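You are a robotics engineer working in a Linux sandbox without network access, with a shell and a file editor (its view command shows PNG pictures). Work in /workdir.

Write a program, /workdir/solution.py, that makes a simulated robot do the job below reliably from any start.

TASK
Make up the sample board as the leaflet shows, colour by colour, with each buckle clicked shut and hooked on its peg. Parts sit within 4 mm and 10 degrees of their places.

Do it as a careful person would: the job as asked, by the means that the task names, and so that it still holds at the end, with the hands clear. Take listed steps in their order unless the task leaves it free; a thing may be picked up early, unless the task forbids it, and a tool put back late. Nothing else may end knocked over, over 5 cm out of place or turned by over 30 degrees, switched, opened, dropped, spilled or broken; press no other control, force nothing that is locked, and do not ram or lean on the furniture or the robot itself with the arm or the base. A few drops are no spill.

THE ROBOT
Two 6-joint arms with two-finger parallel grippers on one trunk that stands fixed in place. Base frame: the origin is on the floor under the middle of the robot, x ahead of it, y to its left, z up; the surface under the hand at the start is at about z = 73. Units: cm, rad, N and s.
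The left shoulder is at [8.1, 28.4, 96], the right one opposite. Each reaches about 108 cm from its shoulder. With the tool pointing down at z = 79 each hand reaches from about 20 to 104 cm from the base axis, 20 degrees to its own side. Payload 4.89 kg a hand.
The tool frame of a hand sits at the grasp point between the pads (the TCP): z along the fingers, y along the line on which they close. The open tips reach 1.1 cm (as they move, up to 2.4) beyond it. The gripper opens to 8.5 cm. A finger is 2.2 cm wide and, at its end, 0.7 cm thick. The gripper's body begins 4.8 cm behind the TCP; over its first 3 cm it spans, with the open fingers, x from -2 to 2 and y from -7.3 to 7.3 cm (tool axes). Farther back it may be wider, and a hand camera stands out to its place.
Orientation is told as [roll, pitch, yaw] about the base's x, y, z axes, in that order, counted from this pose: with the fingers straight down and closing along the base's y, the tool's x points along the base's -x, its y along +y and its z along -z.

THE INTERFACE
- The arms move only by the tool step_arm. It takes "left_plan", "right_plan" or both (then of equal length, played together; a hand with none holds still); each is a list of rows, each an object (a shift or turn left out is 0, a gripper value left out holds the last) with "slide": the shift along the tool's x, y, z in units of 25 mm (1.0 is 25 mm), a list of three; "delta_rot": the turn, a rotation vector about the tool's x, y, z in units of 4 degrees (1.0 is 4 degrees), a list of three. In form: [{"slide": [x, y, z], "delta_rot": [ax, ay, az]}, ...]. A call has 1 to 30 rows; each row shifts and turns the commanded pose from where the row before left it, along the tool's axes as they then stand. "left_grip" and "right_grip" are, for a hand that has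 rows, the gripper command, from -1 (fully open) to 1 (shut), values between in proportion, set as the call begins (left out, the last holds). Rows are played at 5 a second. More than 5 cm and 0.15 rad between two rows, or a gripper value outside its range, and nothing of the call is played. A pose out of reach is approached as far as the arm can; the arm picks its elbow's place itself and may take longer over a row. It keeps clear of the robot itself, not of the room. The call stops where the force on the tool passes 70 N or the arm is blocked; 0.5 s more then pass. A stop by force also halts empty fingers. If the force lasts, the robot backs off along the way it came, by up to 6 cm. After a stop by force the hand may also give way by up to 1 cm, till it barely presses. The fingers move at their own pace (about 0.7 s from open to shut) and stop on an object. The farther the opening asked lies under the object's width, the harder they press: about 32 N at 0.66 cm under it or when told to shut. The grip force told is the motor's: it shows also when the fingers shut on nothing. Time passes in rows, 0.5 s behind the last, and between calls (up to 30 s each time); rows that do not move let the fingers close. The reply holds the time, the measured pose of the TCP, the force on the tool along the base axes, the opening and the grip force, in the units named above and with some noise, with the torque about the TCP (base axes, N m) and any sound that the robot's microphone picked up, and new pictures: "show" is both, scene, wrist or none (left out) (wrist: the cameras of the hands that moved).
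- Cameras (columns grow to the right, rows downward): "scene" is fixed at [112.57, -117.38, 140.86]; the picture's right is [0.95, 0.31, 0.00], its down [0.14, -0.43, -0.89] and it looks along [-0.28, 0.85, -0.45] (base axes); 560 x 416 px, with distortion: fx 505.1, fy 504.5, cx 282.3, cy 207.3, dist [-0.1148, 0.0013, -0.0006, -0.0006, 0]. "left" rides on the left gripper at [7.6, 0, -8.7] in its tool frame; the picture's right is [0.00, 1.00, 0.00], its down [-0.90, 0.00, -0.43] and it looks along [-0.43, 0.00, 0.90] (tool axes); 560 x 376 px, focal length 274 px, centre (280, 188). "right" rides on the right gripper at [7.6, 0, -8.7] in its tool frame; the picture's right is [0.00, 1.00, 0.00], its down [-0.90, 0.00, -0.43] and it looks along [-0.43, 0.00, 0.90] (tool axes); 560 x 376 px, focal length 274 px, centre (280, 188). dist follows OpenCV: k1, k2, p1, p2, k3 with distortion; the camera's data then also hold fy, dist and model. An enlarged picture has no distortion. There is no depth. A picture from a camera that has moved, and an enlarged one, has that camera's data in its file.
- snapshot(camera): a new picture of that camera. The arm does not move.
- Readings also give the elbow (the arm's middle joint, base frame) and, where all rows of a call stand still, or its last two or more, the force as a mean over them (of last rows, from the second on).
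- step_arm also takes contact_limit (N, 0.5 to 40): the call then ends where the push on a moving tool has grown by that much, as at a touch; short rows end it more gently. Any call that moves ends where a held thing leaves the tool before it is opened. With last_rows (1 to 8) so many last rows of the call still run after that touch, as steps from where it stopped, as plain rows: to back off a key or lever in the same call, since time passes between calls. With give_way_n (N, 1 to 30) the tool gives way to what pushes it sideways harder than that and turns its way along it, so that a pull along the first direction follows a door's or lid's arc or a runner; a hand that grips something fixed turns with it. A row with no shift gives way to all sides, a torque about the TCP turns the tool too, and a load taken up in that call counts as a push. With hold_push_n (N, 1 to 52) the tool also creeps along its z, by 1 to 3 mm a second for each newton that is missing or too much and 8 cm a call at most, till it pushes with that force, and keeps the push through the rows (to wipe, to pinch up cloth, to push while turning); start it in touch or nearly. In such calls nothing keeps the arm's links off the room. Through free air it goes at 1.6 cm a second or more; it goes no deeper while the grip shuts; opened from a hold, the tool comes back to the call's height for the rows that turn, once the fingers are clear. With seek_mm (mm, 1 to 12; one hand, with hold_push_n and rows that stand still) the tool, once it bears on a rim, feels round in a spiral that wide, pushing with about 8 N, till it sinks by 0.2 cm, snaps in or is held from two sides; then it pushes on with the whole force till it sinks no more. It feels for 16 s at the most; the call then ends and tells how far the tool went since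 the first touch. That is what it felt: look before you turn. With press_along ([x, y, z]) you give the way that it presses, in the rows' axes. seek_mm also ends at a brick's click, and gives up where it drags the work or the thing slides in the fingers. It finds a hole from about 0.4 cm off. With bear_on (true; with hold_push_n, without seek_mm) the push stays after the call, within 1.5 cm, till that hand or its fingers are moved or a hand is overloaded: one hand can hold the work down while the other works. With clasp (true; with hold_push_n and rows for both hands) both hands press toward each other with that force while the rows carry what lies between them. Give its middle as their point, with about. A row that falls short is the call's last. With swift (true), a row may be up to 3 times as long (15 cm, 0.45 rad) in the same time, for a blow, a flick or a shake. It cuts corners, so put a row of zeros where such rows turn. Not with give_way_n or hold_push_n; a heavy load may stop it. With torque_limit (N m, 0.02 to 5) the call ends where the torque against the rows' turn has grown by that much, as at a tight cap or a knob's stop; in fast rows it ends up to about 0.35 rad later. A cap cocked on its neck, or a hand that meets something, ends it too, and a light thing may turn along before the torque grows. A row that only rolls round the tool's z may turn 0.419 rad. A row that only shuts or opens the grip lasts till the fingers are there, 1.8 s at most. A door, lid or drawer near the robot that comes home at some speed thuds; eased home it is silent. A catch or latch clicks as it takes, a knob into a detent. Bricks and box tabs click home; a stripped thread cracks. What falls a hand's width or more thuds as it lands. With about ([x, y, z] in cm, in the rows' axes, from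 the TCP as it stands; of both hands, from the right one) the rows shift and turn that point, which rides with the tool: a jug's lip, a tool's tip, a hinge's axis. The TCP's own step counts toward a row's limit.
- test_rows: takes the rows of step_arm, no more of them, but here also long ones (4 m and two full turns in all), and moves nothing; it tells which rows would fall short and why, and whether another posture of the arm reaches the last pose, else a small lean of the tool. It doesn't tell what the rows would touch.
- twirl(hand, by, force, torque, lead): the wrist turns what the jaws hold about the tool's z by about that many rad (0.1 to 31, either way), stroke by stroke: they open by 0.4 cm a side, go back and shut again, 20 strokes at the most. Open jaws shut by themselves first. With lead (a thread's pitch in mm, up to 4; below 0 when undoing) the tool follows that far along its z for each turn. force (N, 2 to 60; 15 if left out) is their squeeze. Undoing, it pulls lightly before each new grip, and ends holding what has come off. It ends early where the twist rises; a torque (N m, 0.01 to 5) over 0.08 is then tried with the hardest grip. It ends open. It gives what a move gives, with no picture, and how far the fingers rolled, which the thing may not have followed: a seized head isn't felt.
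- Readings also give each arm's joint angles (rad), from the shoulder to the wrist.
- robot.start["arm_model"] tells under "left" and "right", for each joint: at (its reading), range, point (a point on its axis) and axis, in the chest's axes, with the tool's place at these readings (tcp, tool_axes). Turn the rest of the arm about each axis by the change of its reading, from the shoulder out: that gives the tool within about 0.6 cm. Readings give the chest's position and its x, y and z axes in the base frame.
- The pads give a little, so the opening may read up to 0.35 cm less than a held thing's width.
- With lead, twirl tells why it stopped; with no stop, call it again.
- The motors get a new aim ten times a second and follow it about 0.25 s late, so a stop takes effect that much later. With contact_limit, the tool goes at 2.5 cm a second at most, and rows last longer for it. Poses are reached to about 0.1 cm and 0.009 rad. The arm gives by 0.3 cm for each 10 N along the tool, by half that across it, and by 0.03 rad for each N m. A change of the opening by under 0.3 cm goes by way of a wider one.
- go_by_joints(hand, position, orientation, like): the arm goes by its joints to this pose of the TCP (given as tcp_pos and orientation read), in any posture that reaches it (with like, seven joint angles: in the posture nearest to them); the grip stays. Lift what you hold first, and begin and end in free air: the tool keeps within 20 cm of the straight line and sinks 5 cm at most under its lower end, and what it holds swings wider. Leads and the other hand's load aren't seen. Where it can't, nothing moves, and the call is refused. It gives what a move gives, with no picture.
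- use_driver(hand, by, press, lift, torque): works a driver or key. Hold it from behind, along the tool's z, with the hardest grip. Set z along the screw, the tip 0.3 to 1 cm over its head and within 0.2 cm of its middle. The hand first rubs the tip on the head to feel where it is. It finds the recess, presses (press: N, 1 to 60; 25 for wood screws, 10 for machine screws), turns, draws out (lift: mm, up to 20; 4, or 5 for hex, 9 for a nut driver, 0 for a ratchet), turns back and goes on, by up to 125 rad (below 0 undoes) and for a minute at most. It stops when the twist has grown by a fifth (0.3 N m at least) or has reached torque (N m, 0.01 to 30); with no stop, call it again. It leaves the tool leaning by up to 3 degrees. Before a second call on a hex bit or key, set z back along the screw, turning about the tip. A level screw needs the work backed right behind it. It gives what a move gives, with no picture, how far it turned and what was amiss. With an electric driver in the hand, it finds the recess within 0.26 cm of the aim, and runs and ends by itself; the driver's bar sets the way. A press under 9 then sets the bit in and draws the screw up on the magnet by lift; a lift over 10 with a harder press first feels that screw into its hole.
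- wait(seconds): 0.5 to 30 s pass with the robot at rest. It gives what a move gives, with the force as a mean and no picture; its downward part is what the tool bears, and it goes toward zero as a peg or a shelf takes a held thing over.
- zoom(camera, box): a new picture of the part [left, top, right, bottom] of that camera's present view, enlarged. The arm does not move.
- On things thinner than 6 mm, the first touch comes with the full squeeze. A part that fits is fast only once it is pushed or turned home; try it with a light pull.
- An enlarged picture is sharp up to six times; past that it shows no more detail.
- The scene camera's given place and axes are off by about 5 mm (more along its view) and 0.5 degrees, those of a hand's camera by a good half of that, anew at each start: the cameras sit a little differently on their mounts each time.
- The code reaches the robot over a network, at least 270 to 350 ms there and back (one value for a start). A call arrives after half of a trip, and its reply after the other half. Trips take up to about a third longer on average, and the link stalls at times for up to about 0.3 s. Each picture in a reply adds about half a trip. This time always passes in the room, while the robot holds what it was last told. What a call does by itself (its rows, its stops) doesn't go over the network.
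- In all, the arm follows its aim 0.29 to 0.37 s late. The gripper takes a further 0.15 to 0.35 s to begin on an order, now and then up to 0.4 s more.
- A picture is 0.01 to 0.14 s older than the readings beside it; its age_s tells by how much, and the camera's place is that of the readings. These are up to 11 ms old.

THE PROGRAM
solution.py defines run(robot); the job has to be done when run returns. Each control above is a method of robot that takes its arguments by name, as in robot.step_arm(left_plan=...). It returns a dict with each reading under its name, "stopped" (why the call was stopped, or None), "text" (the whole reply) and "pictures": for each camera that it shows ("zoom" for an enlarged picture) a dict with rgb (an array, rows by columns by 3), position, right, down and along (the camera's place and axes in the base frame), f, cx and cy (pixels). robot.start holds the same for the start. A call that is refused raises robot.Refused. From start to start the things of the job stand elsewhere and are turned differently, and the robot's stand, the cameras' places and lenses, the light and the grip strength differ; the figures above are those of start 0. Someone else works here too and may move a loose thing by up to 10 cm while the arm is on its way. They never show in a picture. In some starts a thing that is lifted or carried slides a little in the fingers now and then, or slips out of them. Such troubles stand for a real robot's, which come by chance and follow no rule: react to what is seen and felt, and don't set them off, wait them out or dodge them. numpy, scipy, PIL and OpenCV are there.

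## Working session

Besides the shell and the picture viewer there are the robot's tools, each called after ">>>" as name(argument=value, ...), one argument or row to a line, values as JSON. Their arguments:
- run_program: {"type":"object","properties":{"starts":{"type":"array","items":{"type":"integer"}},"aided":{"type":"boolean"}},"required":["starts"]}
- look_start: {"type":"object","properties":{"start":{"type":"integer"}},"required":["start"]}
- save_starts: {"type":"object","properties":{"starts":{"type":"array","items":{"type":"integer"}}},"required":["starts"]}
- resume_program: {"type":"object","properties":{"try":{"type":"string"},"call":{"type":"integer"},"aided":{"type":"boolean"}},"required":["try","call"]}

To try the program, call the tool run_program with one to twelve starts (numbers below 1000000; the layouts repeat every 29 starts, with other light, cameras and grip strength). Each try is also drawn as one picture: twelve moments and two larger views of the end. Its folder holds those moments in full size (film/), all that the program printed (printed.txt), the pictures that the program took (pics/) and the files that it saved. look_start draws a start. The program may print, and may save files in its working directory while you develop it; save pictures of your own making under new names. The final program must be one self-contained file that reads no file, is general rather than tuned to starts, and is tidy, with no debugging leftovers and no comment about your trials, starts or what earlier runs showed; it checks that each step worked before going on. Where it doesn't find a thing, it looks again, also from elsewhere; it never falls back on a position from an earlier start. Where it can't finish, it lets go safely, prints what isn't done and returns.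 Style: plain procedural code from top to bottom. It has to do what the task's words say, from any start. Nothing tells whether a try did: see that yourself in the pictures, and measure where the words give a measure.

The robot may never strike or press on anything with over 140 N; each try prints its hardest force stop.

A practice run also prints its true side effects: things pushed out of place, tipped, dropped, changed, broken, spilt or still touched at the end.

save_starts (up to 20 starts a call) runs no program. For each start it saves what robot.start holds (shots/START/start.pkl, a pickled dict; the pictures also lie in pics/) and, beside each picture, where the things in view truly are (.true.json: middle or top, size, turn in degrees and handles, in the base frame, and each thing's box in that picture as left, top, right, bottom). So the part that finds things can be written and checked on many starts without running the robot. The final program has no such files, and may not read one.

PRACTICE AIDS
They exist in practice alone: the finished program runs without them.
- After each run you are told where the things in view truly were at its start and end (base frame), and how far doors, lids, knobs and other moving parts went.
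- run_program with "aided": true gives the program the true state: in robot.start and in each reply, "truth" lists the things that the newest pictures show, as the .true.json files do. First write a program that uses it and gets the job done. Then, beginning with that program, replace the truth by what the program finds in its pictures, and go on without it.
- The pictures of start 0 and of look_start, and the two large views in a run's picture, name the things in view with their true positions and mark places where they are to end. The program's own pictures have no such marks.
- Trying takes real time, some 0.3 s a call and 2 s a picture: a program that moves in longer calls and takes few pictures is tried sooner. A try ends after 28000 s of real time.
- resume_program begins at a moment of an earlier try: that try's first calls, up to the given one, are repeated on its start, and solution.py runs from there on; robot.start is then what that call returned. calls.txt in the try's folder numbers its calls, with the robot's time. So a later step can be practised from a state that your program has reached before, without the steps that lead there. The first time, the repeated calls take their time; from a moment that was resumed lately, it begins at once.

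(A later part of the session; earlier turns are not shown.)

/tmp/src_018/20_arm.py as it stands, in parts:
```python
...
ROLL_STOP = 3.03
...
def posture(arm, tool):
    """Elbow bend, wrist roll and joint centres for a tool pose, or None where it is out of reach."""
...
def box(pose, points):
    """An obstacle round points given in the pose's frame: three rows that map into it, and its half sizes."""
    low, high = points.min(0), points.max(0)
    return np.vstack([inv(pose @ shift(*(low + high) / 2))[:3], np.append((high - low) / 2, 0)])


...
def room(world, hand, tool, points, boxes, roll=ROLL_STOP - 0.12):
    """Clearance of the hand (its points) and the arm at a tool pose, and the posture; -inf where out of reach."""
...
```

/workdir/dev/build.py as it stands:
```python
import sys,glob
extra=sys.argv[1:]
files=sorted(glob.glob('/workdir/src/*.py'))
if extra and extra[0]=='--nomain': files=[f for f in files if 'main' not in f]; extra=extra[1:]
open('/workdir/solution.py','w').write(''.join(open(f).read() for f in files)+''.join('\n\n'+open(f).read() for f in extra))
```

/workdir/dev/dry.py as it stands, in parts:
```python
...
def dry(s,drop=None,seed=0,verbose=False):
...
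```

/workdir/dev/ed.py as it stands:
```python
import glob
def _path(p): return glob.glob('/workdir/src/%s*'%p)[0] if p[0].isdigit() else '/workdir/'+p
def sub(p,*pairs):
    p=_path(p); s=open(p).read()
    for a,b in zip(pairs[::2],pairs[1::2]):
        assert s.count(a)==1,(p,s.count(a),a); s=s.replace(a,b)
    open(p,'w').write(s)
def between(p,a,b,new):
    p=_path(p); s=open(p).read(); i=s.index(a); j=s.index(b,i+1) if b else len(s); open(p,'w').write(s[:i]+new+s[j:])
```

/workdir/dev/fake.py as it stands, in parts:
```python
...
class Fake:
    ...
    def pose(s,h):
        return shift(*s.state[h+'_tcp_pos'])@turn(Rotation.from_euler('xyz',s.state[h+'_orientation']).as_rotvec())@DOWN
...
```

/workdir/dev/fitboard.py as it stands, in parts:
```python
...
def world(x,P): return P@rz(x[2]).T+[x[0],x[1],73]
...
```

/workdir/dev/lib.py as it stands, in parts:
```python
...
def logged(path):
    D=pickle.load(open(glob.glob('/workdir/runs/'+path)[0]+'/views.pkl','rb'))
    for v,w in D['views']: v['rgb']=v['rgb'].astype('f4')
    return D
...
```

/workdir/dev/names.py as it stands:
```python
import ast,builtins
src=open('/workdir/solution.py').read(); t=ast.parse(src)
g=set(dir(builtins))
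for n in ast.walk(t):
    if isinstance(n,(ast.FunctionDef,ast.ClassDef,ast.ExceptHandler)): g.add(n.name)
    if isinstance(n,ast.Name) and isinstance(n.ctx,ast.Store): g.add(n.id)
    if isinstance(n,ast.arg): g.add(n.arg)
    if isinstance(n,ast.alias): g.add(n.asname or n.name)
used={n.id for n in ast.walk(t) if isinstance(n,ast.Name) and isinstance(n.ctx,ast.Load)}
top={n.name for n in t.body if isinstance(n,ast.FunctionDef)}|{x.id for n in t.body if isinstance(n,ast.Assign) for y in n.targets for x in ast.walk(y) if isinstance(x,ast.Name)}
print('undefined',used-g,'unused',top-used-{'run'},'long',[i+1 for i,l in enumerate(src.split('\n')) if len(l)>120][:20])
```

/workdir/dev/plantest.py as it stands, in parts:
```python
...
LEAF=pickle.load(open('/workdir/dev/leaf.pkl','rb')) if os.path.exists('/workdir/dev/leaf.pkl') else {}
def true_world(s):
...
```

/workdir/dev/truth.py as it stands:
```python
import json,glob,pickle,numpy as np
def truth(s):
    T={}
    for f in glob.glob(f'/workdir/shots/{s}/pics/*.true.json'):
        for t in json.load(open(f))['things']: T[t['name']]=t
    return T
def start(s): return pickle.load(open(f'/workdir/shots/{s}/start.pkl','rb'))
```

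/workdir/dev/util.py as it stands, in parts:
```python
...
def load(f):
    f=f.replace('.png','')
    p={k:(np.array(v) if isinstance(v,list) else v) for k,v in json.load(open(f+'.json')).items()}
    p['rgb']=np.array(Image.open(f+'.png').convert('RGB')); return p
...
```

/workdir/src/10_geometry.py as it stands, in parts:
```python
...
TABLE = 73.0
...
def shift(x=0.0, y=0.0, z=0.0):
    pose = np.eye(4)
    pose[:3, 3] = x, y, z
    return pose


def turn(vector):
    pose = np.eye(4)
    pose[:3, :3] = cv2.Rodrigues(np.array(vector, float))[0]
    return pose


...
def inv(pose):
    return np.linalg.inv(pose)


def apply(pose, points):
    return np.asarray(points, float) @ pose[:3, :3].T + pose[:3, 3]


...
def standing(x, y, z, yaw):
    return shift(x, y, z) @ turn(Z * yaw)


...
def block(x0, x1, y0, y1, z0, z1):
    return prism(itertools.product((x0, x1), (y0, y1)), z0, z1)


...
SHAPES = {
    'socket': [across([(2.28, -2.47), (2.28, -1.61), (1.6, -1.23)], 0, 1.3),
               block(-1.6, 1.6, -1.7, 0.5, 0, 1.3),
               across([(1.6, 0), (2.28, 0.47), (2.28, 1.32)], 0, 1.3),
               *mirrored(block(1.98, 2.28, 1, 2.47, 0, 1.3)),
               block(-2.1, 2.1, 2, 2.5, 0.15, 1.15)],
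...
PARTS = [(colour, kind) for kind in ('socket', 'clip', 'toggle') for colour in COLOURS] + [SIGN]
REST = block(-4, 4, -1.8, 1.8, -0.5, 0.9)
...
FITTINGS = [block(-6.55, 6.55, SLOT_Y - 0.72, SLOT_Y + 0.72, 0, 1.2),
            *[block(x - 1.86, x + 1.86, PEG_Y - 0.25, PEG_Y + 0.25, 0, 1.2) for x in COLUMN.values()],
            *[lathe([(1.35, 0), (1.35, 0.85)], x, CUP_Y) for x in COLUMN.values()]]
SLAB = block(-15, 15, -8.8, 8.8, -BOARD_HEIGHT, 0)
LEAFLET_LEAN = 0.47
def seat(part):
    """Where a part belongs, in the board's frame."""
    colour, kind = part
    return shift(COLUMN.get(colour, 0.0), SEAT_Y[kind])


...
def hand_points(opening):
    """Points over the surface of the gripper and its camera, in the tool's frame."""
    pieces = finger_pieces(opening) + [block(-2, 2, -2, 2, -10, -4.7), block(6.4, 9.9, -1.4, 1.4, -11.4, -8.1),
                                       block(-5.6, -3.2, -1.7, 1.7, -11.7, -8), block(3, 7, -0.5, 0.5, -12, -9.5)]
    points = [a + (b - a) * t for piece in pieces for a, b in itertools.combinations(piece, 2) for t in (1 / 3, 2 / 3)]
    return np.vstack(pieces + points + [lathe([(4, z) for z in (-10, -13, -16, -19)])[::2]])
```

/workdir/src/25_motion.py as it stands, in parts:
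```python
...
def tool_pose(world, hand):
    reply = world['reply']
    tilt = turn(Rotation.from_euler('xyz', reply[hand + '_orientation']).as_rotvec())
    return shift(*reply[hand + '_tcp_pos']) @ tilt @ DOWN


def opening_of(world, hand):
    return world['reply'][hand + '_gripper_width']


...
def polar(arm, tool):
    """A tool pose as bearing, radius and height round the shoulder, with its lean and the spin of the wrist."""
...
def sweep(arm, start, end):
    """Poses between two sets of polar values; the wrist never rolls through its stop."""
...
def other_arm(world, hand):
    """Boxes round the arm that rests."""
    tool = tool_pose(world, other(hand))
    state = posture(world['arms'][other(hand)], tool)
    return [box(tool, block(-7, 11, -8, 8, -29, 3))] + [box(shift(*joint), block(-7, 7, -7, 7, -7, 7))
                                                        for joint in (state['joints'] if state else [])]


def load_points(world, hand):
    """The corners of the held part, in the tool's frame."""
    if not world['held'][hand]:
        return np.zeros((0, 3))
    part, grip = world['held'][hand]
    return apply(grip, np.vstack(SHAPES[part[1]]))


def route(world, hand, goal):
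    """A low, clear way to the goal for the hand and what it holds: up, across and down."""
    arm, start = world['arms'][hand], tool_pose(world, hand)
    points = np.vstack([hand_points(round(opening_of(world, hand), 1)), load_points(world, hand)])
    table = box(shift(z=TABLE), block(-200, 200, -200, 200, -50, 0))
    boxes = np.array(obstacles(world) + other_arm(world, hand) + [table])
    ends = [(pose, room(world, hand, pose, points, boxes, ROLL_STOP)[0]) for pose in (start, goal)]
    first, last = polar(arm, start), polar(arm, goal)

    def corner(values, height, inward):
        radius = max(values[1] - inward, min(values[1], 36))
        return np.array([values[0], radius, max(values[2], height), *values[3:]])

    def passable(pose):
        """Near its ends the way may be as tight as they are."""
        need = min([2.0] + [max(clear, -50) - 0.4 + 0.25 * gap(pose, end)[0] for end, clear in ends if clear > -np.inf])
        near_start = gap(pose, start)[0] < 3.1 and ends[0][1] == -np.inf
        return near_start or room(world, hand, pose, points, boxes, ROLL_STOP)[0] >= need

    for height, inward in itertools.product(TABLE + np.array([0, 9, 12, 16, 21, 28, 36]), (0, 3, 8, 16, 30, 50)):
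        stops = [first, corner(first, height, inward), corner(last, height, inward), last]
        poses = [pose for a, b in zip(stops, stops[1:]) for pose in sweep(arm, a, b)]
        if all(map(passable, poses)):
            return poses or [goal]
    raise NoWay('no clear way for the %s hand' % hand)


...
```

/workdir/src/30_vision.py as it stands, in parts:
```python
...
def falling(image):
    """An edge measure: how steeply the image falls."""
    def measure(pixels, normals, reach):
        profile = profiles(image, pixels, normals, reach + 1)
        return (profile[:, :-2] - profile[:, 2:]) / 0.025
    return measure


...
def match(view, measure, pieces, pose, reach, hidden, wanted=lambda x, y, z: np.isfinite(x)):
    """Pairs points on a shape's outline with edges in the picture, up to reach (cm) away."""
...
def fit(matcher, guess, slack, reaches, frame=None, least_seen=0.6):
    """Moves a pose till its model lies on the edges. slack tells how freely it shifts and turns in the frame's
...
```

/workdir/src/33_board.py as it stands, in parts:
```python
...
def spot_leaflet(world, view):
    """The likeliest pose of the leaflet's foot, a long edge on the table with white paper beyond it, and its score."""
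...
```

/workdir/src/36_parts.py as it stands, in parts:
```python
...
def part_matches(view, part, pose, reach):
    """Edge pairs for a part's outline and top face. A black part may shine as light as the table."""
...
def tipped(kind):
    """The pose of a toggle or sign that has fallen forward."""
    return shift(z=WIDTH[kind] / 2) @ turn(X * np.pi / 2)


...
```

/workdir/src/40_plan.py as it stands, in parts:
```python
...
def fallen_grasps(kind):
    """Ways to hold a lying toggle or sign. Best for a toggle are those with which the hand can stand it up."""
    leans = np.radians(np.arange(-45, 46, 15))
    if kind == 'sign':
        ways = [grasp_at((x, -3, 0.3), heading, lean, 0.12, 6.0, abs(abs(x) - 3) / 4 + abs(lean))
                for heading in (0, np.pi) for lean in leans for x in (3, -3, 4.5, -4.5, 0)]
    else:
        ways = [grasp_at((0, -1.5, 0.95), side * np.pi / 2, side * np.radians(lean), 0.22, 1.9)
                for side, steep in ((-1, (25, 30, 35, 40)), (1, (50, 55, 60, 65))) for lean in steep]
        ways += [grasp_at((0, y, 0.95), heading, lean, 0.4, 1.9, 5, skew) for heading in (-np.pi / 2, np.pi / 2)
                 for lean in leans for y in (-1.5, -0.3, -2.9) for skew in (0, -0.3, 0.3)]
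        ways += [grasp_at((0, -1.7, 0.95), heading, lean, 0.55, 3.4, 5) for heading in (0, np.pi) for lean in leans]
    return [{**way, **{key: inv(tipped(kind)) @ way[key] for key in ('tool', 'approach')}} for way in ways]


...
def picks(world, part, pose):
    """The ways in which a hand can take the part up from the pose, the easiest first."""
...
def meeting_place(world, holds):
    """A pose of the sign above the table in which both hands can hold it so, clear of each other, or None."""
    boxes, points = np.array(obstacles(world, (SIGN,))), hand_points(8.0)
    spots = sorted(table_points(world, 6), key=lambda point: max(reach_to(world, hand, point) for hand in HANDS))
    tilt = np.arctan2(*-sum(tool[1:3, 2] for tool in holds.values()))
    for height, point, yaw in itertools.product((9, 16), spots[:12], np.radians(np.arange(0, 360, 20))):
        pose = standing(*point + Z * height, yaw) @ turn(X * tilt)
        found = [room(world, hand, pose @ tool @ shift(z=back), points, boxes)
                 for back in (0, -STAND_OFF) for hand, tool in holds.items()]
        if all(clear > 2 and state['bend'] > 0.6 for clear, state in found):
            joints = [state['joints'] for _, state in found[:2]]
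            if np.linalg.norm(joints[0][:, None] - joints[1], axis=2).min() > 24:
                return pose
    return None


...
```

```bash
cd /workdir && export OMP_NUM_THREADS=1 && python3 - <<'E'
import sys; sys.path.insert(0,'/workdir/dev')
from ed import *
between('20','def obstacles','def room','''def backdrop(world):
    """Boxes round the leaflet and what may lie behind it: low clutter and a wall, both beyond the rearmost part."""
    leaflet = world['leaflet']
    poses = [world.get('rest', leaflet), *world['parts'].values()]
    x, y, _ = apply(inv(leaflet), [pose[:3, 3] for pose in poses]).T
    boxes = [box(leaflet @ turn(-X * LEAFLET_LEAN), block(-22, 22, -0.3, 10, 0, 31))]
    for side in (-100, 100):
        rear = np.clip(y[x * side > 0].max(initial=0), 1.5, 10.5)
        boxes += [box(leaflet, block(0, side, rear + beyond, 60, 0, top)) for beyond, top in ((5, 5.5), (15.5, 80))]
    return boxes


def obstacles(world, without=()):
    """Boxes round all that is known to stand on the table."""
    boxes = [box(pose, np.vstack(SHAPES[part[1]])) for part, pose in world['parts'].items() if part not in without]
    if 'rest' in world:
        boxes.append(box(world['rest'], REST))
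    if 'board' in world:
        boxes += [box(world['board'], piece) for piece in FITTINGS + [SLAB] * ('slab' not in without)]
    return boxes + (backdrop(world) if 'leaflet' in world else [])


''')
from lib import *
L=pickle.load(open('dev/leaf.pkl','rb')); L[27]=standing(96.15,-0.18,73,np.radians(-42.5)); pickle.dump(L,open('dev/leaf.pkl','wb'))
E
(python3 dev/dry.py 27 2 > /tmp/d1.txt 2>&1 &  timeout 500 python3 dev/dry.py sign 0 1 2 3 4 5 6 7 > /tmp/d2.txt 2>&1; wait); cat /tmp/d1.txt /tmp/d2.txt
```

```text
27   8s The board is made up.
 2   8s The board is made up.
 0   3s DROP blue sign [-21.5   5.5  -1. ]; pass@[66.  4. 86.] => True
 1   5s DROP blue sign [-17.6  14.5  -1. ]; pass@[55. -5. 86.] => True
 2   5s DROP blue sign [-27.1  18.4  -1. ]; pass@[53.  8. 86.] => True
 3   5s DROP blue sign [-22.3  10.3  -1. ]; pass@[36. 35. 85.]; pass@[45. 41. 88.] => True
 4   5s DROP blue sign [-21.8  11.2  -1. ]; pass@[58.  6. 85.] => True
 5   5s DROP blue sign [-34.   10.9  -1. ]; pass@[61.  7. 86.] => True
 6   5s DROP blue sign [-26.3   5.9  -1. ]; pass@[44. 32. 85.]; pass@[53. 35. 88.] => True
 7   4s DROP blue sign [-31.    8.9  -1. ]; pass@[59.  7. 86.] => True
```

```bash
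cd /workdir && export OMP_NUM_THREADS=1 && (timeout 560 python3 dev/dry.py sign $(seq 8 57) > /tmp/d1.txt 2>&1 &  timeout 560 python3 dev/dry.py toggle $(seq 0 57) > /tmp/d2.txt 2>&1; wait); cut -c1-260 /tmp/d1.txt; echo; cut -c1-260 /tmp/d2.txt
```

```text
 8   6s DROP blue sign [-22.6  -1.4  -1. ]; pass@[59.  6. 85.] => True
 9   5s DROP blue sign [-22.3   8.3  -1. ]; pass@[58.  7. 85.] => True
10   4s DROP blue sign [20.  -7.8 -1. ]; pass@[68.  8. 86.] => True
11   5s DROP blue sign [-28.8   7.3  -1. ]; pass@[67.  8. 86.] => True
12  12s DROP blue sign [-27.7  13.   -1. ]; pass@[63.  3. 86.] => True
13   3s DROP blue sign [-15.9  13.9  -1. ]; pass@[47. 33. 86.]; the hands cannot meet to pass the sign; down blue sign => True
14   4s DROP blue sign [-24.9   2.2  -1. ]; pass@[62.  4. 85.] => True
15  24s DROP blue sign [-23.2  -4.7  -1. ]; no clear way for the left hand; down blue sign; no clear way for the left hand; down blue sign; no clear way for the left hand; down blue sign; no clear way for the left hand; down blue sign => False
16   6s DROP blue sign [22.6  3.5 -1. ]; pass@[53.  4. 85.] => True
17   4s DROP blue sign [-15.7 -35.1  -1. ]; pass@[60.  8. 85.]; pass@[59. -1. 88.] => True
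18   3s DROP blue sign [-23.3  10.3  -1. ]; pass@[50.  1. 85.] => True
19  14s DROP blue sign [-21.3   6.1  -1. ]; pass@[72. -9. 86.] => True
20   4s DROP blue sign [-26.9   3.2  -1. ]; pass@[56. -3. 86.]; pass@[64.  5. 88.] => True
21   4s DROP blue sign [-24.8  13.7  -1. ]; pass@[39. 37. 85.]; pass@[48. 40. 88.] => True
22   3s DROP blue sign [-29.6  13.5  -1. ]; pass@[62.  4. 86.] => True
23   5s DROP blue sign [-23.1   6.1  -1. ]; pass@[57.  4. 85.] => True
24   4s DROP blue sign [-20.3  10.3  -1. ]; pass@[57.  5. 85.] => True
25   3s DROP blue sign [-23.2   9.5  -1. ]; pass@[54.  8. 86.] => True
26   7s DROP blue sign [-21.1  10.9  -1. ]; pass@[52. 10. 85.] => True
27   4s DROP blue sign [-28.  15.  -1.]; pass@[59. -2. 85.] => True
28  26s DROP blue sign [ 20.5 -15.2  -1. ]; no clear way for the left hand; down blue sign; no clear way for the left hand; down blue sign; no clear way for the left hand; down blue sign; no clear way for the left hand; down blue sign => False
 0   8s DROP blue sign [-22.5   3.   -1. ]; pass@[54.  5. 85.]; pass@[64.  3. 88.] => True
 1   3s DROP blue sign [-12.   13.2  -1. ]; pass@[56. -4. 86.] => True
 2   6s DROP blue sign [-21.2  11.6  -1. ]; pass@[53.  8. 86.] => True
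 3   6s DROP blue sign [-24.7   4.6  -1. ]; pass@[36. 35. 85.]; pass@[45. 41. 88.] => True
 4   4s DROP blue sign [-18.9  11.5  -1. ]; pass@[54.  3. 85.] => True
 5   3s DROP blue sign [ 1.3 13.  -1. ]; no hand can take: blue sign; no hand can take: blue sign => False
 6   6s DROP blue sign [-26.7   4.1  -1. ]; pass@[44. 32. 85.]; pass@[53. 35. 88.] => True
 7   8s DROP blue sign [-25.    8.7  -1. ]; pass@[56.  7. 85.] => True
 8   3s DROP blue sign [-13.4  12.2  -1. ]; pass@[60. -6. 86.] => True
 9   3s DROP blue sign [-21.8  10.2  -1. ]; pass@[62.  7. 86.] => True
10   3s DROP blue sign [21.8 -8.4 -1. ]; pass@[65.  8. 85.] => True
11   5s DROP blue sign [-23.8   6.8  -1. ]; pass@[64.  8. 85.] => True
12   3s DROP blue sign [-21.    7.5  -1. ]; pass@[60.  3. 86.] => True
13   4s DROP blue sign [-11.  13.  -1.]; pass@[47. 33. 86.]; the hands cannot meet to pass the sign; down blue sign => True
14   3s DROP blue sign [-27.    9.3  -1. ]; pass@[66.  4. 86.] => True
15   6s DROP blue sign [-27.1   1.7  -1. ]; pass@[56.  8. 86.] => True
16  15s DROP blue sign [31.   4.6 -1. ]; no clear way for the right hand; down blue sign; pass@[53.  4. 85.] => True
17   6s DROP blue sign [-13.2 -20.6  -1. ]; pass@[56.  5. 85.] => True
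18   4s DROP blue sign [-25.3  10.9  -1. ]; pass@[54. -5. 86.] => True
19  14s DROP blue sign [-33.8  17.3  -1. ]; pass@[72. -7. 87.] => True
20   5s DROP blue sign [-27.5   2.6  -1. ]; pass@[54.  4. 85.]; pass@[64.  2. 88.] => True
21   3s DROP blue sign [-14.7   7.2   0.2]; pass@[42. 33. 86.]; pass@[49. 41. 88.] => True
22   2s DROP blue sign [-21.3  12.7  -1. ]; pass@[57. -5. 86.] => True
23   3s DROP blue sign [-33.1  -2.7  -1. ]; pass@[63.  7. 86.] => True
24   7s DROP blue sign [-26.3  10.6  -1. ]; pass@[57.  5. 85.] => True
25   5s DROP blue sign [-17.9  11.9  -1. ]; pass@[54.  8. 86.] => True
26   3s DROP blue sign [-18.8  13.2  -1. ]; pass@[52. -0. 86.] => True
27   5s DROP blue sign [-27.5  16.2  -1. ]; pass@[52. -3. 86.] => True
28   6s DROP blue sign [ 26.9 -16.9  -1. ]; pass@[62.  2. 86.] => True

 0  13s DROP red toggle [  5.2 -13.1  -0.3]; down red toggle; down red toggle; down red toggle; down red toggle; down red toggle; down red toggle => False
 1  13s DROP yellow toggle [-0.  -7.2  1. ]; down yellow toggle; down yellow toggle; down yellow toggle; down yellow toggle; down yellow toggle; down yellow toggle => False
 2  13s DROP red toggle [-21.7  -8.4  -0.3]; down red toggle; down red toggle; down red toggle; down red toggle; down red toggle; down red toggle => False
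 3   7s DROP yellow toggle [-19.1   2.3  -0.3]; down yellow toggle; down yellow toggle; down yellow toggle; down yellow toggle; down yellow toggle; down yellow toggle => False
 4  13s DROP red toggle [ -4.3 -16.3  -0.3]; down red toggle; down red toggle; down red toggle; down red toggle; down red toggle; down red toggle => False
 5  12s DROP red toggle [ 11.8 -10.5  -0.3]; down red toggle; down red toggle; down red toggle; down red toggle; down red toggle; down red toggle => False
 6   8s DROP red toggle [  9.9 -17.5  -0.3]; down red toggle; down red toggle; down red toggle; down red toggle; down red toggle; down red toggle => False
 7  14s DROP red toggle [-14.9 -12.7  -0.3]; down red toggle; down red toggle; down red toggle; down red toggle; down red toggle; down red toggle => False
 8  13s DROP red toggle [-17.1 -10.8  -0.3]; down red toggle; down red toggle; down red toggle; down red toggle; down red toggle; down red toggle => False
 9  13s DROP red toggle [ 15.6 -24.1  -0.3]; down red toggle; down red toggle; down red toggle; down red toggle; down red toggle; down red toggle => False
10  13s DROP black toggle [-12.2  14.9  -0.3]; down black toggle; down black toggle; down black toggle; down black toggle; down black toggle; down black toggle => False
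11  13s DROP yellow toggle [ 8.8 -7.4  1. ]; down yellow toggle; down yellow toggle; down yellow toggle; down yellow toggle; down yellow toggle; down yellow toggle => False
12  14s DROP yellow toggle [ 20.9 -12.3  -0.3]; down yellow toggle; down yellow toggle; down yellow toggle; down yellow toggle; down yellow toggle; down yellow toggle => False
13  10s DROP red toggle [-27.2 -16.4  -0.3]; down red toggle; down red toggle; down red toggle; down red toggle; down red toggle; down red toggle => False
14  13s DROP red toggle [ -1.9 -10.8  -0.3]; down red toggle; down red toggle; down red toggle; down red toggle; down red toggle; down red toggle => False
15  14s DROP black toggle [-17.3 -12.8  -0.3]; down black toggle; down black toggle; down black toggle; down black toggle; down black toggle; down black toggle => False
16   4s DROP red toggle [7.1 3.9 1. ]; no hand can take: red toggle; no hand can take: red toggle => False
17  13s DROP black toggle [ 14.2 -30.3  -0.3]; down black toggle; down black toggle; down black toggle; down black toggle; down black toggle; down black toggle => False
18  14s DROP red toggle [-11.1  -7.1   1. ]; down red toggle; down red toggle; down red toggle; down red toggle; down red toggle; down red toggle => False
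19  11s DROP black toggle [ -2.4 -13.3  -0.3]; down black toggle; down black toggle; down black toggle; down black toggle; down black toggle; down black toggle => False
20   5s DROP red toggle [-8.3 -6.9  1. ]; down red toggle => True
21   9s DROP green toggle [-14.1  -4.6   1. ]; down green toggle; down green toggle; down green toggle; down green toggle; down green toggle; down green toggle => False
22  12s DROP yellow toggle [ -6.1 -14.2  -0.3]; down yellow toggle; down yellow toggle; down yellow toggle; down yellow toggle; down yellow toggle; down yellow toggle => False
23   3s DROP yellow toggle [0.2 4.4 1. ]; no hand can take: yellow toggle; no hand can take: yellow toggle => False
24  13s DROP yellow toggle [-7.5 -8.   1. ]; down yellow toggle; down yellow toggle; down yellow toggle; down yellow toggle; down yellow toggle; down yellow toggle => False
25  12s DROP green toggle [  8.9 -11.5  -0.3]; down green toggle; down green toggle; down green toggle; down green toggle; down green toggle; down green toggle => False
26  12s DROP red toggle [-7.1 -1.9  1. ]; down red toggle; down red toggle; down red toggle; down red toggle; down red toggle; down red toggle => False
27  13s DROP red toggle [ 16.2 -18.5  -0.3]; down red toggle; down red toggle; down red toggle; down red toggle; down red toggle; down red toggle => False
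28  12s DROP yellow toggle [-3.3 11.6 -0.3]; down yellow toggle; down yellow toggle; down yellow toggle; down yellow toggle; down yellow toggle; down yellow toggle => False
 0  12s DROP red toggle [ 0.5 -8.3  1. ]; down red toggle; down red toggle; down red toggle; down red toggle; down red toggle; down red toggle => False
 1  12s DROP yellow toggle [  1.4 -15.4  -0.3]; down yellow toggle; down yellow toggle; down yellow toggle; down yellow toggle; down yellow toggle; down yellow toggle => False
 2  13s DROP red toggle [-17.5   1.5  -0.3]; down red toggle; down red toggle; down red toggle; down red toggle; down red toggle; down red toggle => False
 3   8s DROP yellow toggle [-21.3  -7.4  -0.3]; down yellow toggle; down yellow toggle; down yellow toggle; down yellow toggle; down yellow toggle; down yellow toggle => False
 4  12s DROP red toggle [-8.1 -6.8  1. ]; down red toggle; down red toggle; down red toggle; down red toggle; down red toggle; down red toggle => False
 5  12s DROP red toggle [ 16.7 -18.7  -0.3]; down red toggle; down red toggle; down red toggle; down red toggle; down red toggle; down red toggle => False
 6   8s DROP red toggle [-1.6 -6.9  1. ]; down red toggle; down red toggle; down red toggle; down red toggle; down red toggle; down red toggle => False
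 7  13s DROP red toggle [-11.3 -12.4  -0.3]; down red toggle; down red toggle; down red toggle; down red toggle; down red toggle; down red toggle => False
 8  12s DROP red toggle [-25.2 -14.8  -0.3]; down red toggle; down red toggle; down red toggle; down red toggle; down red toggle; down red toggle => False
 9  11s DROP red toggle [ 17.5 -15.9  -0.3]; down red toggle; down red toggle; down red toggle; down red toggle; down red toggle; down red toggle => False
10  12s DROP black toggle [-3.1 12.4 -0.3]; down black toggle; down black toggle; down black toggle; down black toggle; down black toggle; down black toggle => False
11  12s DROP yellow toggle [  9.7 -14.9  -0.3]; down yellow toggle; down yellow toggle; down yellow toggle; down yellow toggle; down yellow toggle; down yellow toggle => False
12  12s DROP yellow toggle [ 12.1 -10.4  -0.3]; down yellow toggle; down yellow toggle; down yellow toggle; down yellow toggle; down yellow toggle; down yellow toggle => False
13   8s DROP red toggle [-24.8 -18.8  -0.3]; down red toggle; down red toggle; down red toggle; down red toggle; down red toggle; down red toggle => False
14  11s DROP red toggle [ -0.5 -11.7  -0.3]; down red toggle; down red toggle; down red toggle; down red toggle; down red toggle; down red toggle => False
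15  12s DROP black toggle [ -8.4 -16.3  -0.3]; down black toggle; down black toggle; down black toggle; down black toggle; down black toggle; down black toggle => False
16  12s DROP red toggle [16.3 10.4 -0.3]; down red toggle; down red toggle; down red toggle; down red toggle; down red toggle; down red toggle => False
17  14s DROP black toggle [  9.4 -17.7  -0.3]; down black toggle; down black toggle; down black toggle; down black toggle; down black toggle; down black toggle => False
18  14s DROP red toggle [ -8.4 -17.5  -0.3]; down red toggle; down red toggle; down red toggle; down red toggle; down red toggle; down red toggle => False
```

```bash
cd /workdir && export OMP_NUM_THREADS=1 && python3 - <<'E'
import sys; sys.path.insert(0,'/workdir/dev')
from lib import *
from plantest import true_world, LEAF
w=true_world(0); part=('red','toggle')
for p in PARTS[:8]: w['parts'][p]=w['board']@seat(p)
c=apply(w['board'],(5,-13,0)); 
for yaw in (0,1.5,3,4.5):
    P=standing(c[0],c[1],TABLE,yaw)@tipped('toggle'); w['parts'][part]=P
    pk=picks(w,part,P); print(yaw,[(p['hand'][0],round(p['cost'],1),round(np.degrees(np.arccos(-p['way']['tool'][2,2])))) for p in pk[:8]])
for way in fallen_grasps('toggle')[:8]:
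    T=way['tool']; S=shift(70,0,TABLE)@T; Lw=shift(70,0,TABLE)@tipped('toggle')@T
    print(T[:3,3],'z',T[:3,2],'x',T[:3,0],'low standing',apply(S,hand_points(3.4))[:,2].min()-TABLE,'bulky',apply(S,hand_points(3.4))[hand_points(3.4)[:,2]<-4,2].min()-TABLE,'low lying',apply(Lw,hand_points(3.4))[:,2].min()-TABLE)
E
```

```text
0 [('r', np.float64(0.3), 65), ('r', np.float64(0.4), 60), ('r', np.float64(0.8), 55), ('r', np.float64(1.2), 50), ('r', np.float64(5.0), 90), ('r', np.float64(5.0), 90), ('r', np.float64(5.0), 90), ('r', np.float64(5.0), 90)]
1.5 [('r', np.float64(1.7), 65), ('r', np.float64(5.0), 90), ('r', np.float64(5.2), 75), ('l', np.float64(5.2), 105), ('r', np.float64(5.2), 105), ('l', np.float64(5.4), 105), ('l', np.float64(5.4), 120), ('r', np.float64(5.4), 120)]
3 [('l', np.float64(1.1), 65), ('r', np.float64(1.1), 65), ('l', np.float64(1.2), 60), ('r', np.float64(1.2), 60), ('l', np.float64(1.4), 55), ('r', np.float64(1.4), 55), ('l', np.float64(1.6), 50), ('r', np.float64(1.7), 50)]
4.5 [('r', np.float64(0.6), 65), ('r', np.float64(0.7), 60), ('r', np.float64(0.8), 55), ('l', np.float64(0.8), 65), ('r', np.float64(0.9), 50), ('l', np.float64(0.9), 60), ('l', np.float64(1.0), 55), ('l', np.float64(1.0), 50)]
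[0.    1.92  2.395] z [-0.    -0.906 -0.423] x [-0.     0.423 -0.906] low standing -3.154031515132246 bulky -3.154031515132246 low lying 0.2986396295213325
[0.    1.908 2.601] z [-0.    -0.866 -0.5  ] x [-0.     0.5   -0.866] low standing -1.9221899305354668 bulky -1.9221899305354668 low lying 0.2951443581129922
[0.    1.876 2.813] z [-0.    -0.819 -0.574] x [-0.     0.574 -0.819] low standing -0.6502423837415563 bulky -0.6502423837415563 low lying 0.29107719276601074
[0.    1.824 3.03 ] z [-0.    -0.766 -0.643] x [-0.     0.643 -0.766] low standing 0.653108643010313 bulky 0.653108643010313 low lying 0.28646908706448926
[-0.     1.662  3.481] z [ 0.    -0.643 -0.766] x [-0.    -0.766  0.643] low standing 0.9936524327067673 bulky 5.4912578436306205 low lying 0.2350011303659727
[-0.     1.554  3.719] z [ 0.    -0.574 -0.819] x [-0.    -0.819  0.574] low standing 1.1844524630551518 bulky 6.062127832905418 low lying -0.9598084310502912
[-0.     1.428  3.973] z [ 0.    -0.5   -0.866] x [-0.    -0.866  0.5  ] low standing 1.4107472685876985 bulky 6.631370542578907 low lying -2.1456389379184486
[-0.     1.286  4.257] z [ 0.    -0.423 -0.906] x [-0.    -0.906  0.423] low standing 1.6862111431875633 bulky 7.210050225906102 low lying -3.3134655040572056
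```

```bash
cd /workdir && export OMP_NUM_THREADS=1 && python3 - <<'E'
import sys; sys.path.insert(0,'/workdir/dev')
from ed import *
sub('40',"((-1, (25, 30, 35, 40)), (1, (50, 55, 60, 65)))","((-1, (45, 50, 55, 60)), (1, (30, 35, 40, 45)))")
from lib import *
H=hand_points(3.4)
for way in fallen_grasps('toggle')[:8]:
    T=way['tool']; S=T; Lw=tipped('toggle')@T
    print(T[:3,3],'z',T[:3,2],'x',T[:3,0],'standing %.2f %.2f lying %.2f %.2f'%(apply(S,H)[:,2].min(),apply(S,H)[H[:,2]<-4,2].min(),apply(Lw,H)[:,2].min(),apply(Lw,H)[H[:,2]<-4,2].min()), 'pad centre', apply(T,(0,0,2.4-1.1)))
E
(timeout 560 python3 dev/dry.py toggle $(seq 0 28) > /tmp/d1.txt 2>&1 &  timeout 560 python3 dev/dry.py toggle $(seq 29 57) > /tmp/d2.txt 2>&1; wait); cut -c1-200 /tmp/d1.txt; echo; cut -c1-200 /tmp/d2.txt
```

```text
[0.    1.752 3.252] z [-0.    -0.707 -0.707] x [-0.     0.707 -0.707] standing 0.83 1.98 lying 0.28 4.36 pad centre [0.    0.833 2.333]
[0.    1.662 3.481] z [-0.    -0.643 -0.766] x [-0.     0.766 -0.643] standing 0.99 3.32 lying 0.28 3.46 pad centre [0.    0.827 2.485]
[0.    1.554 3.719] z [-0.    -0.574 -0.819] x [-0.     0.819 -0.574] standing 1.18 4.68 lying 0.27 2.51 pad centre [0.    0.808 2.654]
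[0.    1.428 3.973] z [-0.    -0.5   -0.866] x [-0.     0.866 -0.5  ] standing 1.41 6.04 lying 0.26 1.53 pad centre [0.    0.778 2.848]
[-0.     1.908  2.601] z [ 0.    -0.866 -0.5  ] x [-0.    -0.5    0.866] standing 0.49 1.75 lying 0.30 4.92 pad centre [-0.     0.782  1.951]
[-0.     1.876  2.813] z [ 0.    -0.819 -0.574] x [-0.    -0.574  0.819] standing 0.58 2.81 lying 0.29 3.78 pad centre [-0.     0.811  2.068]
[-0.     1.824  3.03 ] z [ 0.    -0.766 -0.643] x [-0.    -0.643  0.766] standing 0.69 3.88 lying 0.29 2.62 pad centre [-0.     0.828  2.195]
[-0.     1.752  3.252] z [ 0.    -0.707 -0.707] x [-0.    -0.707  0.707] standing 0.83 4.91 lying 0.28 1.43 pad centre [-0.     0.833  2.333]
 0   5s DROP red toggle [  5.2 -13.1  -0.3]; down red toggle => True
 1   7s DROP yellow toggle [-0.  -7.2  1. ]; down yellow toggle; down yellow toggle => True
 2   5s DROP red toggle [-21.7  -8.4  -0.3]; down red toggle => True
 3   3s DROP yellow toggle [-19.1   2.3  -0.3]; down yellow toggle => True
 4   5s DROP red toggle [ -4.3 -16.3  -0.3]; down red toggle => True
 5   6s DROP red toggle [ 11.8 -10.5  -0.3]; down red toggle; down red toggle => True
 6   3s DROP red toggle [  9.9 -17.5  -0.3]; down red toggle => True
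 7   5s DROP red toggle [-14.9 -12.7  -0.3]; down red toggle => True
 8   7s DROP red toggle [-17.1 -10.8  -0.3]; down red toggle; down red toggle => True
 9   4s DROP red toggle [ 15.6 -24.1  -0.3]; down red toggle => True
10   4s DROP black toggle [-12.2  14.9  -0.3]; down black toggle => True
11   7s DROP yellow toggle [ 8.8 -7.4  1. ]; down yellow toggle; down yellow toggle => True
12   6s DROP yellow toggle [ 20.9 -12.3  -0.3]; down yellow toggle; down yellow toggle => True
13   3s DROP red toggle [-27.2 -16.4  -0.3]; down red toggle => True
14   6s DROP red toggle [ -1.9 -10.8  -0.3]; down red toggle; down red toggle => True
15   5s DROP black toggle [-17.3 -12.8  -0.3]; down black toggle => True
16   5s DROP red toggle [7.1 3.9 1. ]; no hand can take: red toggle; no hand can take: red toggle => False
17   5s DROP black toggle [ 14.2 -30.3  -0.3]; down black toggle => True
18   7s DROP red toggle [-11.1  -7.1   1. ]; down red toggle; down red toggle => True
19   6s DROP black toggle [ -2.4 -13.3  -0.3]; down black toggle; down black toggle => True
20   5s DROP red toggle [-8.3 -6.9  1. ]; down red toggle => True
21   4s DROP green toggle [-14.1  -4.6   1. ]; down green toggle; down green toggle => True
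22   4s DROP yellow toggle [ -6.1 -14.2  -0.3]; down yellow toggle => True
23   3s DROP yellow toggle [0.2 4.4 1. ]; no hand can take: yellow toggle; no hand can take: yellow toggle => False
24   5s DROP yellow toggle [-7.5 -8.   1. ]; down yellow toggle => True
25   4s DROP green toggle [  8.9 -11.5  -0.3]; down green toggle => True
26   7s DROP red toggle [-7.1 -1.9  1. ]; down red toggle; down red toggle => True
27   7s DROP red toggle [ 16.2 -18.5  -0.3]; down red toggle; down red toggle => True
28   5s DROP yellow toggle [-3.3 11.6 -0.3]; down yellow toggle => True

 0   5s DROP red toggle [ 0.5 -8.3  1. ]; down red toggle => True
 1   4s DROP yellow toggle [  1.4 -15.4  -0.3]; down yellow toggle => True
 2   5s DROP red toggle [-17.5   1.5  -0.3]; down red toggle => True
 3   3s DROP yellow toggle [-21.3  -7.4  -0.3]; down yellow toggle => True
 4   7s DROP red toggle [-8.1 -6.8  1. ]; down red toggle; down red toggle => True
 5   4s DROP red toggle [ 16.7 -18.7  -0.3]; down red toggle => True
 6   4s DROP red toggle [-1.6 -6.9  1. ]; down red toggle; down red toggle => True
 7   5s DROP red toggle [-11.3 -12.4  -0.3]; down red toggle => True
 8   5s DROP red toggle [-25.2 -14.8  -0.3]; down red toggle => True
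 9   6s DROP red toggle [ 17.5 -15.9  -0.3]; down red toggle; down red toggle => True
10   4s DROP black toggle [-3.1 12.4 -0.3]; down black toggle => True
11   5s DROP yellow toggle [  9.7 -14.9  -0.3]; down yellow toggle => True
12   6s DROP yellow toggle [ 12.1 -10.4  -0.3]; down yellow toggle; down yellow toggle => True
13   3s DROP red toggle [-24.8 -18.8  -0.3]; down red toggle => True
14   4s DROP red toggle [ -0.5 -11.7  -0.3]; down red toggle => True
15   4s DROP black toggle [ -8.4 -16.3  -0.3]; down black toggle => True
16   4s DROP red toggle [16.3 10.4 -0.3]; down red toggle => True
17   6s DROP black toggle [  9.4 -17.7  -0.3]; down black toggle; down black toggle => True
18   5s DROP red toggle [ -8.4 -17.5  -0.3]; down red toggle => True
19   5s DROP black toggle [ -3.5 -17.1  -0.3]; down black toggle => True
20   7s DROP red toggle [-16.  -10.6  -0.3]; down red toggle; down red toggle => True
21   3s DROP green toggle [-4.5 -8.2  1. ]; down green toggle => True
22   6s DROP yellow toggle [ -2.  -10.9  -0.3]; down yellow toggle; down yellow toggle => True
23   6s DROP yellow toggle [  4.1 -16.1  -0.3]; down yellow toggle; down yellow toggle => True
24   5s DROP yellow toggle [ -8.4 -19.   -0.3]; down yellow toggle => True
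25   4s DROP green toggle [  0.8 -13.8  -0.3]; down green toggle => True
26   5s DROP red toggle [  2.1 -12.2  -0.3]; down red toggle => True
27   5s DROP red toggle [ 19.5 -14.7  -0.3]; down red toggle => True
28   7s DROP yellow toggle [-0.5 11.1 -0.3]; down yellow toggle; down yellow toggle => True
```

```bash
cd /workdir && export OMP_NUM_THREADS=1 && (timeout 500 python3 dev/dry.py socket $(seq 0 57) > /tmp/d1.txt 2>&1 &  timeout 500 python3 dev/dry.py clip $(seq 0 57) > /tmp/d2.txt 2>&1; wait); grep -c True /tmp/d1.txt /tmp/d2.txt; grep -v "\] => True" /tmp/d1.txt | cut -c1-200; echo; grep -v "\] => True" /tmp/d2.txt | cut -c1-200
```

```text
/tmp/d1.txt:58
/tmp/d2.txt:58
 2   8s DROP yellow socket [-21.1   5.8  -0.6]; down yellow socket => True
 4   5s DROP black socket [-1.6 -1.8  0.7]; down black socket => True
12   7s DROP yellow socket [-11.   -2.    0.7]; down yellow socket => True

12   4s DROP green clip [-5.1 -6.3  0.7]; down green clip => True
14   3s DROP red clip [-8.4 -5.7  0.7]; down red clip => True
19   3s DROP red clip [-10.   -6.7   0.7]; down red clip => True
```

```bash
cd /workdir && export OMP_NUM_THREADS=1 && cat > /tmp/t.py <<'E'
import sys; sys.path.insert(0,'/workdir/dev')
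import dry, lib
from lib import *
o=lib.route
def r(w,h,g):
    try: return o(w,h,g)
    except NoWay:
        arm=w['arms'][h]; s=tool_pose(w,h)
        points = np.vstack([hand_points(round(opening_of(w, h), 1)), load_points(w, h)])
        table = box(shift(z=TABLE), block(-200, 200, -200, 200, -50, 0))
        sys.stdout.write(str((h,w['held'][h] and w['held'][h][0],polar(arm,s).round(2),polar(arm,g).round(2),posture(arm,s)['roll'],posture(arm,g)['roll'],[[round(room(w,h,p,points,np.array(b),ROLL_STOP)[0],1) for b in (obstacles(w),other_arm(w,h),[table])] for p in (s,g)]))+'\n')
        a,b=polar(arm,s),polar(arm,g); a[2]=b[2]=TABLE+21
        boxes = np.array(obstacles(w) + other_arm(w, h) + [table])
        sys.stdout.write(str([(round(float(room(w,h,p,points,boxes,ROLL_STOP)[0]),1),round(float((posture(arm,p) or {'roll':99})['roll']),2)) for p in sweep(arm,a,b)])+'\n')
        raise SystemExit
dry.orig['route']=r
for s in (15,28,45):
    try: dry.dry(s%29,'sign',s//29)
    except SystemExit: pass
E
python3 /tmp/t.py | sed 's/np.float64//g'
```

```text
('left', None, array([  0.25,  35.  , 111.  ,  -0.  ,  -0.  ,   0.  ]), array([-0.6 , 51.2 , 86.78, -0.37, -1.23,  0.84]), (0.3929422879097653), (-0.7224050110187888), [[(3.0), (3.0), (3.0)], [(3.0), (3.0), (3.0)]])
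[(3.0, 0.37), (3.0, 0.35), (3.0, 0.33), (3.0, 0.31), (3.0, 0.29), (3.0, 0.26), (3.0, 0.23), (3.0, 0.21), (-inf, 99.0), (-inf, 99.0), (-inf, 99.0), (-inf, 99.0), (-inf, 99.0), (-inf, 99.0), (-inf, 99.0), (-inf, 99.0), (-inf, 99.0), (-inf, 99.0), (-inf, 99.0), (-inf, 99.0), (-inf, 99.0), (-inf, 99.0), (-inf, 99.0)]
('left', None, array([  0.25,  35.  , 111.  ,   0.  ,  -0.  ,  -0.  ]), array([-0.6 , 52.24, 86.78, -0.38, -1.22,  0.83]), (0.39306959341978426), (-0.7363407031250768), [[(3.0), (3.0), (3.0)], [(3.0), (3.0), (3.0)]])
[(3.0, 0.37), (3.0, 0.35), (3.0, 0.33), (3.0, 0.31), (3.0, 0.29), (3.0, 0.26), (3.0, 0.23), (3.0, 0.2), (3.0, 0.17), (-inf, 99.0), (-inf, 99.0), (-inf, 99.0), (-inf, 99.0), (-inf, 99.0), (-inf, 99.0), (-inf, 99.0), (-inf, 99.0), (-inf, 99.0), (-inf, 99.0), (-inf, 99.0), (-inf, 99.0), (-inf, 99.0), (-inf, 99.0)]
('right', None, array([ -0.25,  35.  , 111.  ,  -0.  ,  -0.  ,  -0.  ]), array([ 0.87, 57.13, 86.78, -1.12, -0.62,  0.07]), (-0.3932647711361554), (-0.4865705853752025), [[(3.0), (3.0), (3.0)], [(3.0), (3.0), (3.0)]])
[(3.0, -0.36), (3.0, -0.33), (3.0, -0.3), (3.0, -0.27), (3.0, -0.25), (3.0, -0.23), (3.0, -0.21), (3.0, -0.19), (3.0, -0.18), (3.0, -0.17), (3.0, -0.16), (2.9, -0.15), (1.5, -0.15), (-0.4, -0.16), (-1.0, -0.16), (-0.3, -0.18), (0.6, -0.2), (0.5, -0.22), (1.6, -0.25), (2.3, -0.29), (3.0, -0.34), (3.0, -0.41), (3.0, -0.49)]
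```

```bash
cd /workdir && export OMP_NUM_THREADS=1 && python3 - <<'E'
import sys; sys.path.insert(0,'/workdir/dev')
from ed import *
sub('25',"    for height, inward in itertools.product(TABLE + np.array([0, 9, 12, 16, 21, 28, 36]), (0, 3, 8, 16, 30, 50)):",
"    for height, inward in itertools.product(TABLE + np.array([0, 9, 12, 16, 21, 28, 36]), (0, 3, 8, 16, 30, 50, -15)):")
E
python3 dev/dry.py sign 15 28 45; python3 /tmp/t.py | sed 's/np.float64//g'
```

```text
15  24s DROP blue sign [-23.2  -4.7  -1. ]; no clear way for the left hand; down blue sign; no clear way for the left hand; down blue sign; no clear way for the left hand; down blue sign; no clear way for the left hand; down blue sign => False
28  24s DROP blue sign [ 20.5 -15.2  -1. ]; no clear way for the left hand; down blue sign; no clear way for the left hand; down blue sign; no clear way for the left hand; down blue sign; no clear way for the left hand; down blue sign => False
16  14s DROP blue sign [31.   4.6 -1. ]; no clear way for the right hand; down blue sign; pass@[53.  4. 85.] => True
('left', None, array([  0.25,  35.  , 111.  ,  -0.  ,  -0.  ,   0.  ]), array([-0.6 , 51.2 , 86.78, -0.37, -1.23,  0.84]), (0.3929422879097653), (-0.7224050110187888), [[(3.0), (3.0), (3.0)], [(3.0), (3.0), (3.0)]])
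[(3.0, 0.37), (3.0, 0.35), (3.0, 0.33), (3.0, 0.31), (3.0, 0.29), (3.0, 0.26), (3.0, 0.23), (3.0, 0.21), (-inf, 99.0), (-inf, 99.0), (-inf, 99.0), (-inf, 99.0), (-inf, 99.0), (-inf, 99.0), (-inf, 99.0), (-inf, 99.0), (-inf, 99.0), (-inf, 99.0), (-inf, 99.0), (-inf, 99.0), (-inf, 99.0), (-inf, 99.0), (-inf, 99.0)]
('left', None, array([  0.25,  35.  , 111.  ,   0.  ,  -0.  ,  -0.  ]), array([-0.6 , 52.24, 86.78, -0.38, -1.22,  0.83]), (0.39306959341978426), (-0.7363407031250768), [[(3.0), (3.0), (3.0)], [(3.0), (3.0), (3.0)]])
[(3.0, 0.37), (3.0, 0.35), (3.0, 0.33), (3.0, 0.31), (3.0, 0.29), (3.0, 0.26), (3.0, 0.23), (3.0, 0.2), (3.0, 0.17), (-inf, 99.0), (-inf, 99.0), (-inf, 99.0), (-inf, 99.0), (-inf, 99.0), (-inf, 99.0), (-inf, 99.0), (-inf, 99.0), (-inf, 99.0), (-inf, 99.0), (-inf, 99.0), (-inf, 99.0), (-inf, 99.0), (-inf, 99.0)]
('right', None, array([ -0.25,  35.  , 111.  ,  -0.  ,  -0.  ,  -0.  ]), array([ 0.87, 57.13, 86.78, -1.12, -0.62,  0.07]), (-0.3932647711361554), (-0.4865705853752025), [[(3.0), (3.0), (3.0)], [(3.0), (3.0), (3.0)]])
[(3.0, -0.36), (3.0, -0.33), (3.0, -0.3), (3.0, -0.27), (3.0, -0.25), (3.0, -0.23), (3.0, -0.21), (3.0, -0.19), (3.0, -0.18), (3.0, -0.17), (3.0, -0.16), (2.9, -0.15), (1.5, -0.15), (-0.4, -0.16), (-1.0, -0.16), (-0.3, -0.18), (0.6, -0.2), (0.5, -0.22), (1.6, -0.25), (2.3, -0.29), (3.0, -0.34), (3.0, -0.41), (3.0, -0.49)]
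```

```bash
cd /workdir && export OMP_NUM_THREADS=1 && python3 - <<'E'
import sys; sys.path.insert(0,'/workdir/dev')
from ed import *
sub('25',"(0, 3, 8, 16, 30, 50, -15)","(0, 3, 8, 16, 30, 50)")
sub('40',"if all(clear > 2 and state['bend'] > 0.6 for clear, state in found):","if all(clear > 2 and 0.6 < state['bend'] < 2.15 for clear, state in found):")
E
(timeout 560 python3 dev/dry.py sign $(seq 0 28) > /tmp/d1.txt 2>&1 &  timeout 560 python3 dev/dry.py sign $(seq 29 57) > /tmp/d2.txt 2>&1; wait); cat /tmp/d1.txt /tmp/d2.txt | cut -c1-200 | grep "False\|down\| [1-9][0-9]s"; python3 dev/dry.py 19
```

```text
12  12s DROP blue sign [-27.7  13.   -1. ]; pass@[63.  3. 86.] => True
13   4s DROP blue sign [-15.9  13.9  -1. ]; pass@[47. 33. 86.]; the hands cannot meet to pass the sign; down blue sign => True
19  16s DROP blue sign [-21.3   6.1  -1. ]; pass@[72. -9. 86.] => True
 5   2s DROP blue sign [ 1.3 13.  -1. ]; no hand can take: blue sign; no hand can take: blue sign => False
13   3s DROP blue sign [-11.  13.  -1.]; pass@[47. 33. 86.]; the hands cannot meet to pass the sign; down blue sign => True
16  13s DROP blue sign [31.   4.6 -1. ]; no clear way for the right hand; down blue sign; pass@[49. -2. 85.] => True
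19  13s DROP blue sign [-33.8  17.3  -1. ]; pass@[72. -7. 87.] => True
19  26s pass@[69. -6. 88.]; The board is made up.
```

```bash
cd /workdir && python3 dev/build.py && python3 dev/names.py; awk 'length>120{print FILENAME": "FNR": "$0}' src/*.py
```

```text
undefined set() unused set() long [559, 715, 718, 802, 894]
src/30_vision.py: 140:         change = np.linalg.norm(rgb[:, :-2] - rgb[:, 2:], axis=2) / (rgb.sum(2).sum(1)[:, None] / rgb.shape[1] + 90) * 75
src/33_board.py: 87:     pose = fit(lambda pose, reach: [match(view, falling(light), [sheet], pose, reach, hidden, wanted=lambda x, y, z: z < 13)],
src/33_board.py: 90:     for side in (lambda x, y, z: z < 0.1, lambda x, y, z: (x < -20.9) & (z < 13), lambda x, y, z: (x > 20.9) & (z < 13)):
src/36_parts.py: 40:     pose, score = fit(lambda pose, reach: part_matches(view, part, pose, reach), guess, slack, reaches, frame, least_seen)
src/36_parts.py: 132:     return [standing(0, 0, height, yaw) @ (tipped(kind) if fallen else np.eye(4)) for yaw in np.arange(count) * np.pi / 24]
```

```bash
cd /workdir && python3 - <<'E'
import sys; sys.path.insert(0,'/workdir/dev')
from ed import *
sub('30',"""        change = np.linalg.norm(rgb[:, :-2] - rgb[:, 2:], axis=2) / (rgb.sum(2).sum(1)[:, None] / rgb.shape[1] + 90) * 75
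""","""        brightness = rgb.sum(2).mean(1, keepdims=True)
        change = 75 * np.linalg.norm(rgb[:, :-2] - rgb[:, 2:], axis=2) / (brightness + 90)
""")
sub('33',"""    pose = fit(lambda pose, reach: [match(view, falling(light), [sheet], pose, reach, hidden, wanted=lambda x, y, z: z < 13)],
               guess, (3, 1, 1e-3, 1e-4, 1e-4, 0.03), (2.5, 1.8, 1.2, 0.8, 0.5))[0]
    shares = []
    for side in (lambda x, y, z: z < 0.1, lambda x, y, z: (x < -20.9) & (z < 13), lambda x, y, z: (x > 20.9) & (z < 13)):
        pairs = match(view, falling(light), [sheet], pose, 0.6, hidden, wanted=side)
""","""
    def edges(pose, reach, side=lambda x, z: True):
        return match(view, falling(light), [sheet], pose, reach, hidden, lambda x, y, z: side(x, z) & (z < 13))

    pose = fit(lambda pose, reach: [edges(pose, reach)],
               guess, (3, 1, 1e-3, 1e-4, 1e-4, 0.03), (2.5, 1.8, 1.2, 0.8, 0.5))[0]
    shares = []
    for side in (lambda x, z: z < 0.1, lambda x, z: x < -20.9, lambda x, z: x > 20.9):
        pairs = edges(pose, 0.6, side)
""")
sub('36',"""    pose, score = fit(lambda pose, reach: part_matches(view, part, pose, reach), guess, slack, reaches, frame, least_seen)
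""","""    pose, score = fit(functools.partial(part_matches, view, part), guess, slack, reaches, frame, least_seen)
""","""    return [standing(0, 0, height, yaw) @ (tipped(kind) if fallen else np.eye(4)) for yaw in np.arange(count) * np.pi / 24]
""","""    attitude = tipped(kind) if fallen else np.eye(4)
    return [standing(0, 0, height, yaw) @ attitude for yaw in np.arange(count) * np.pi / 24]
""")
E
python3 dev/build.py && python3 dev/names.py; python3 - <<'E'
import sys; sys.path.insert(0,'/workdir/dev')
from lib import *
D=logged('018_start8')
for v,w in D['views'][:2]:
    if 'board' in w and 'leaflet' not in w: print(spot_leaflet(w,v))
E
grep leaflet runs/018_start8/log.txt; rm -rf /tmp/src_020; cp -r src /tmp/src_020; python3 dev/build.py dev/log.py
```

```text
undefined set() unused set() long []
(array([[ 0.672,  0.741, -0.   , 97.559],
       [-0.741,  0.672,  0.   ,  3.778],
       [ 0.   ,  0.   ,  1.   , 73.   ],
       [ 0.   ,  0.   ,  0.   ,  1.   ]]), np.float64(1.0))
   7.7 c4 v0 leaflet [97.58  3.76] 1.0
```

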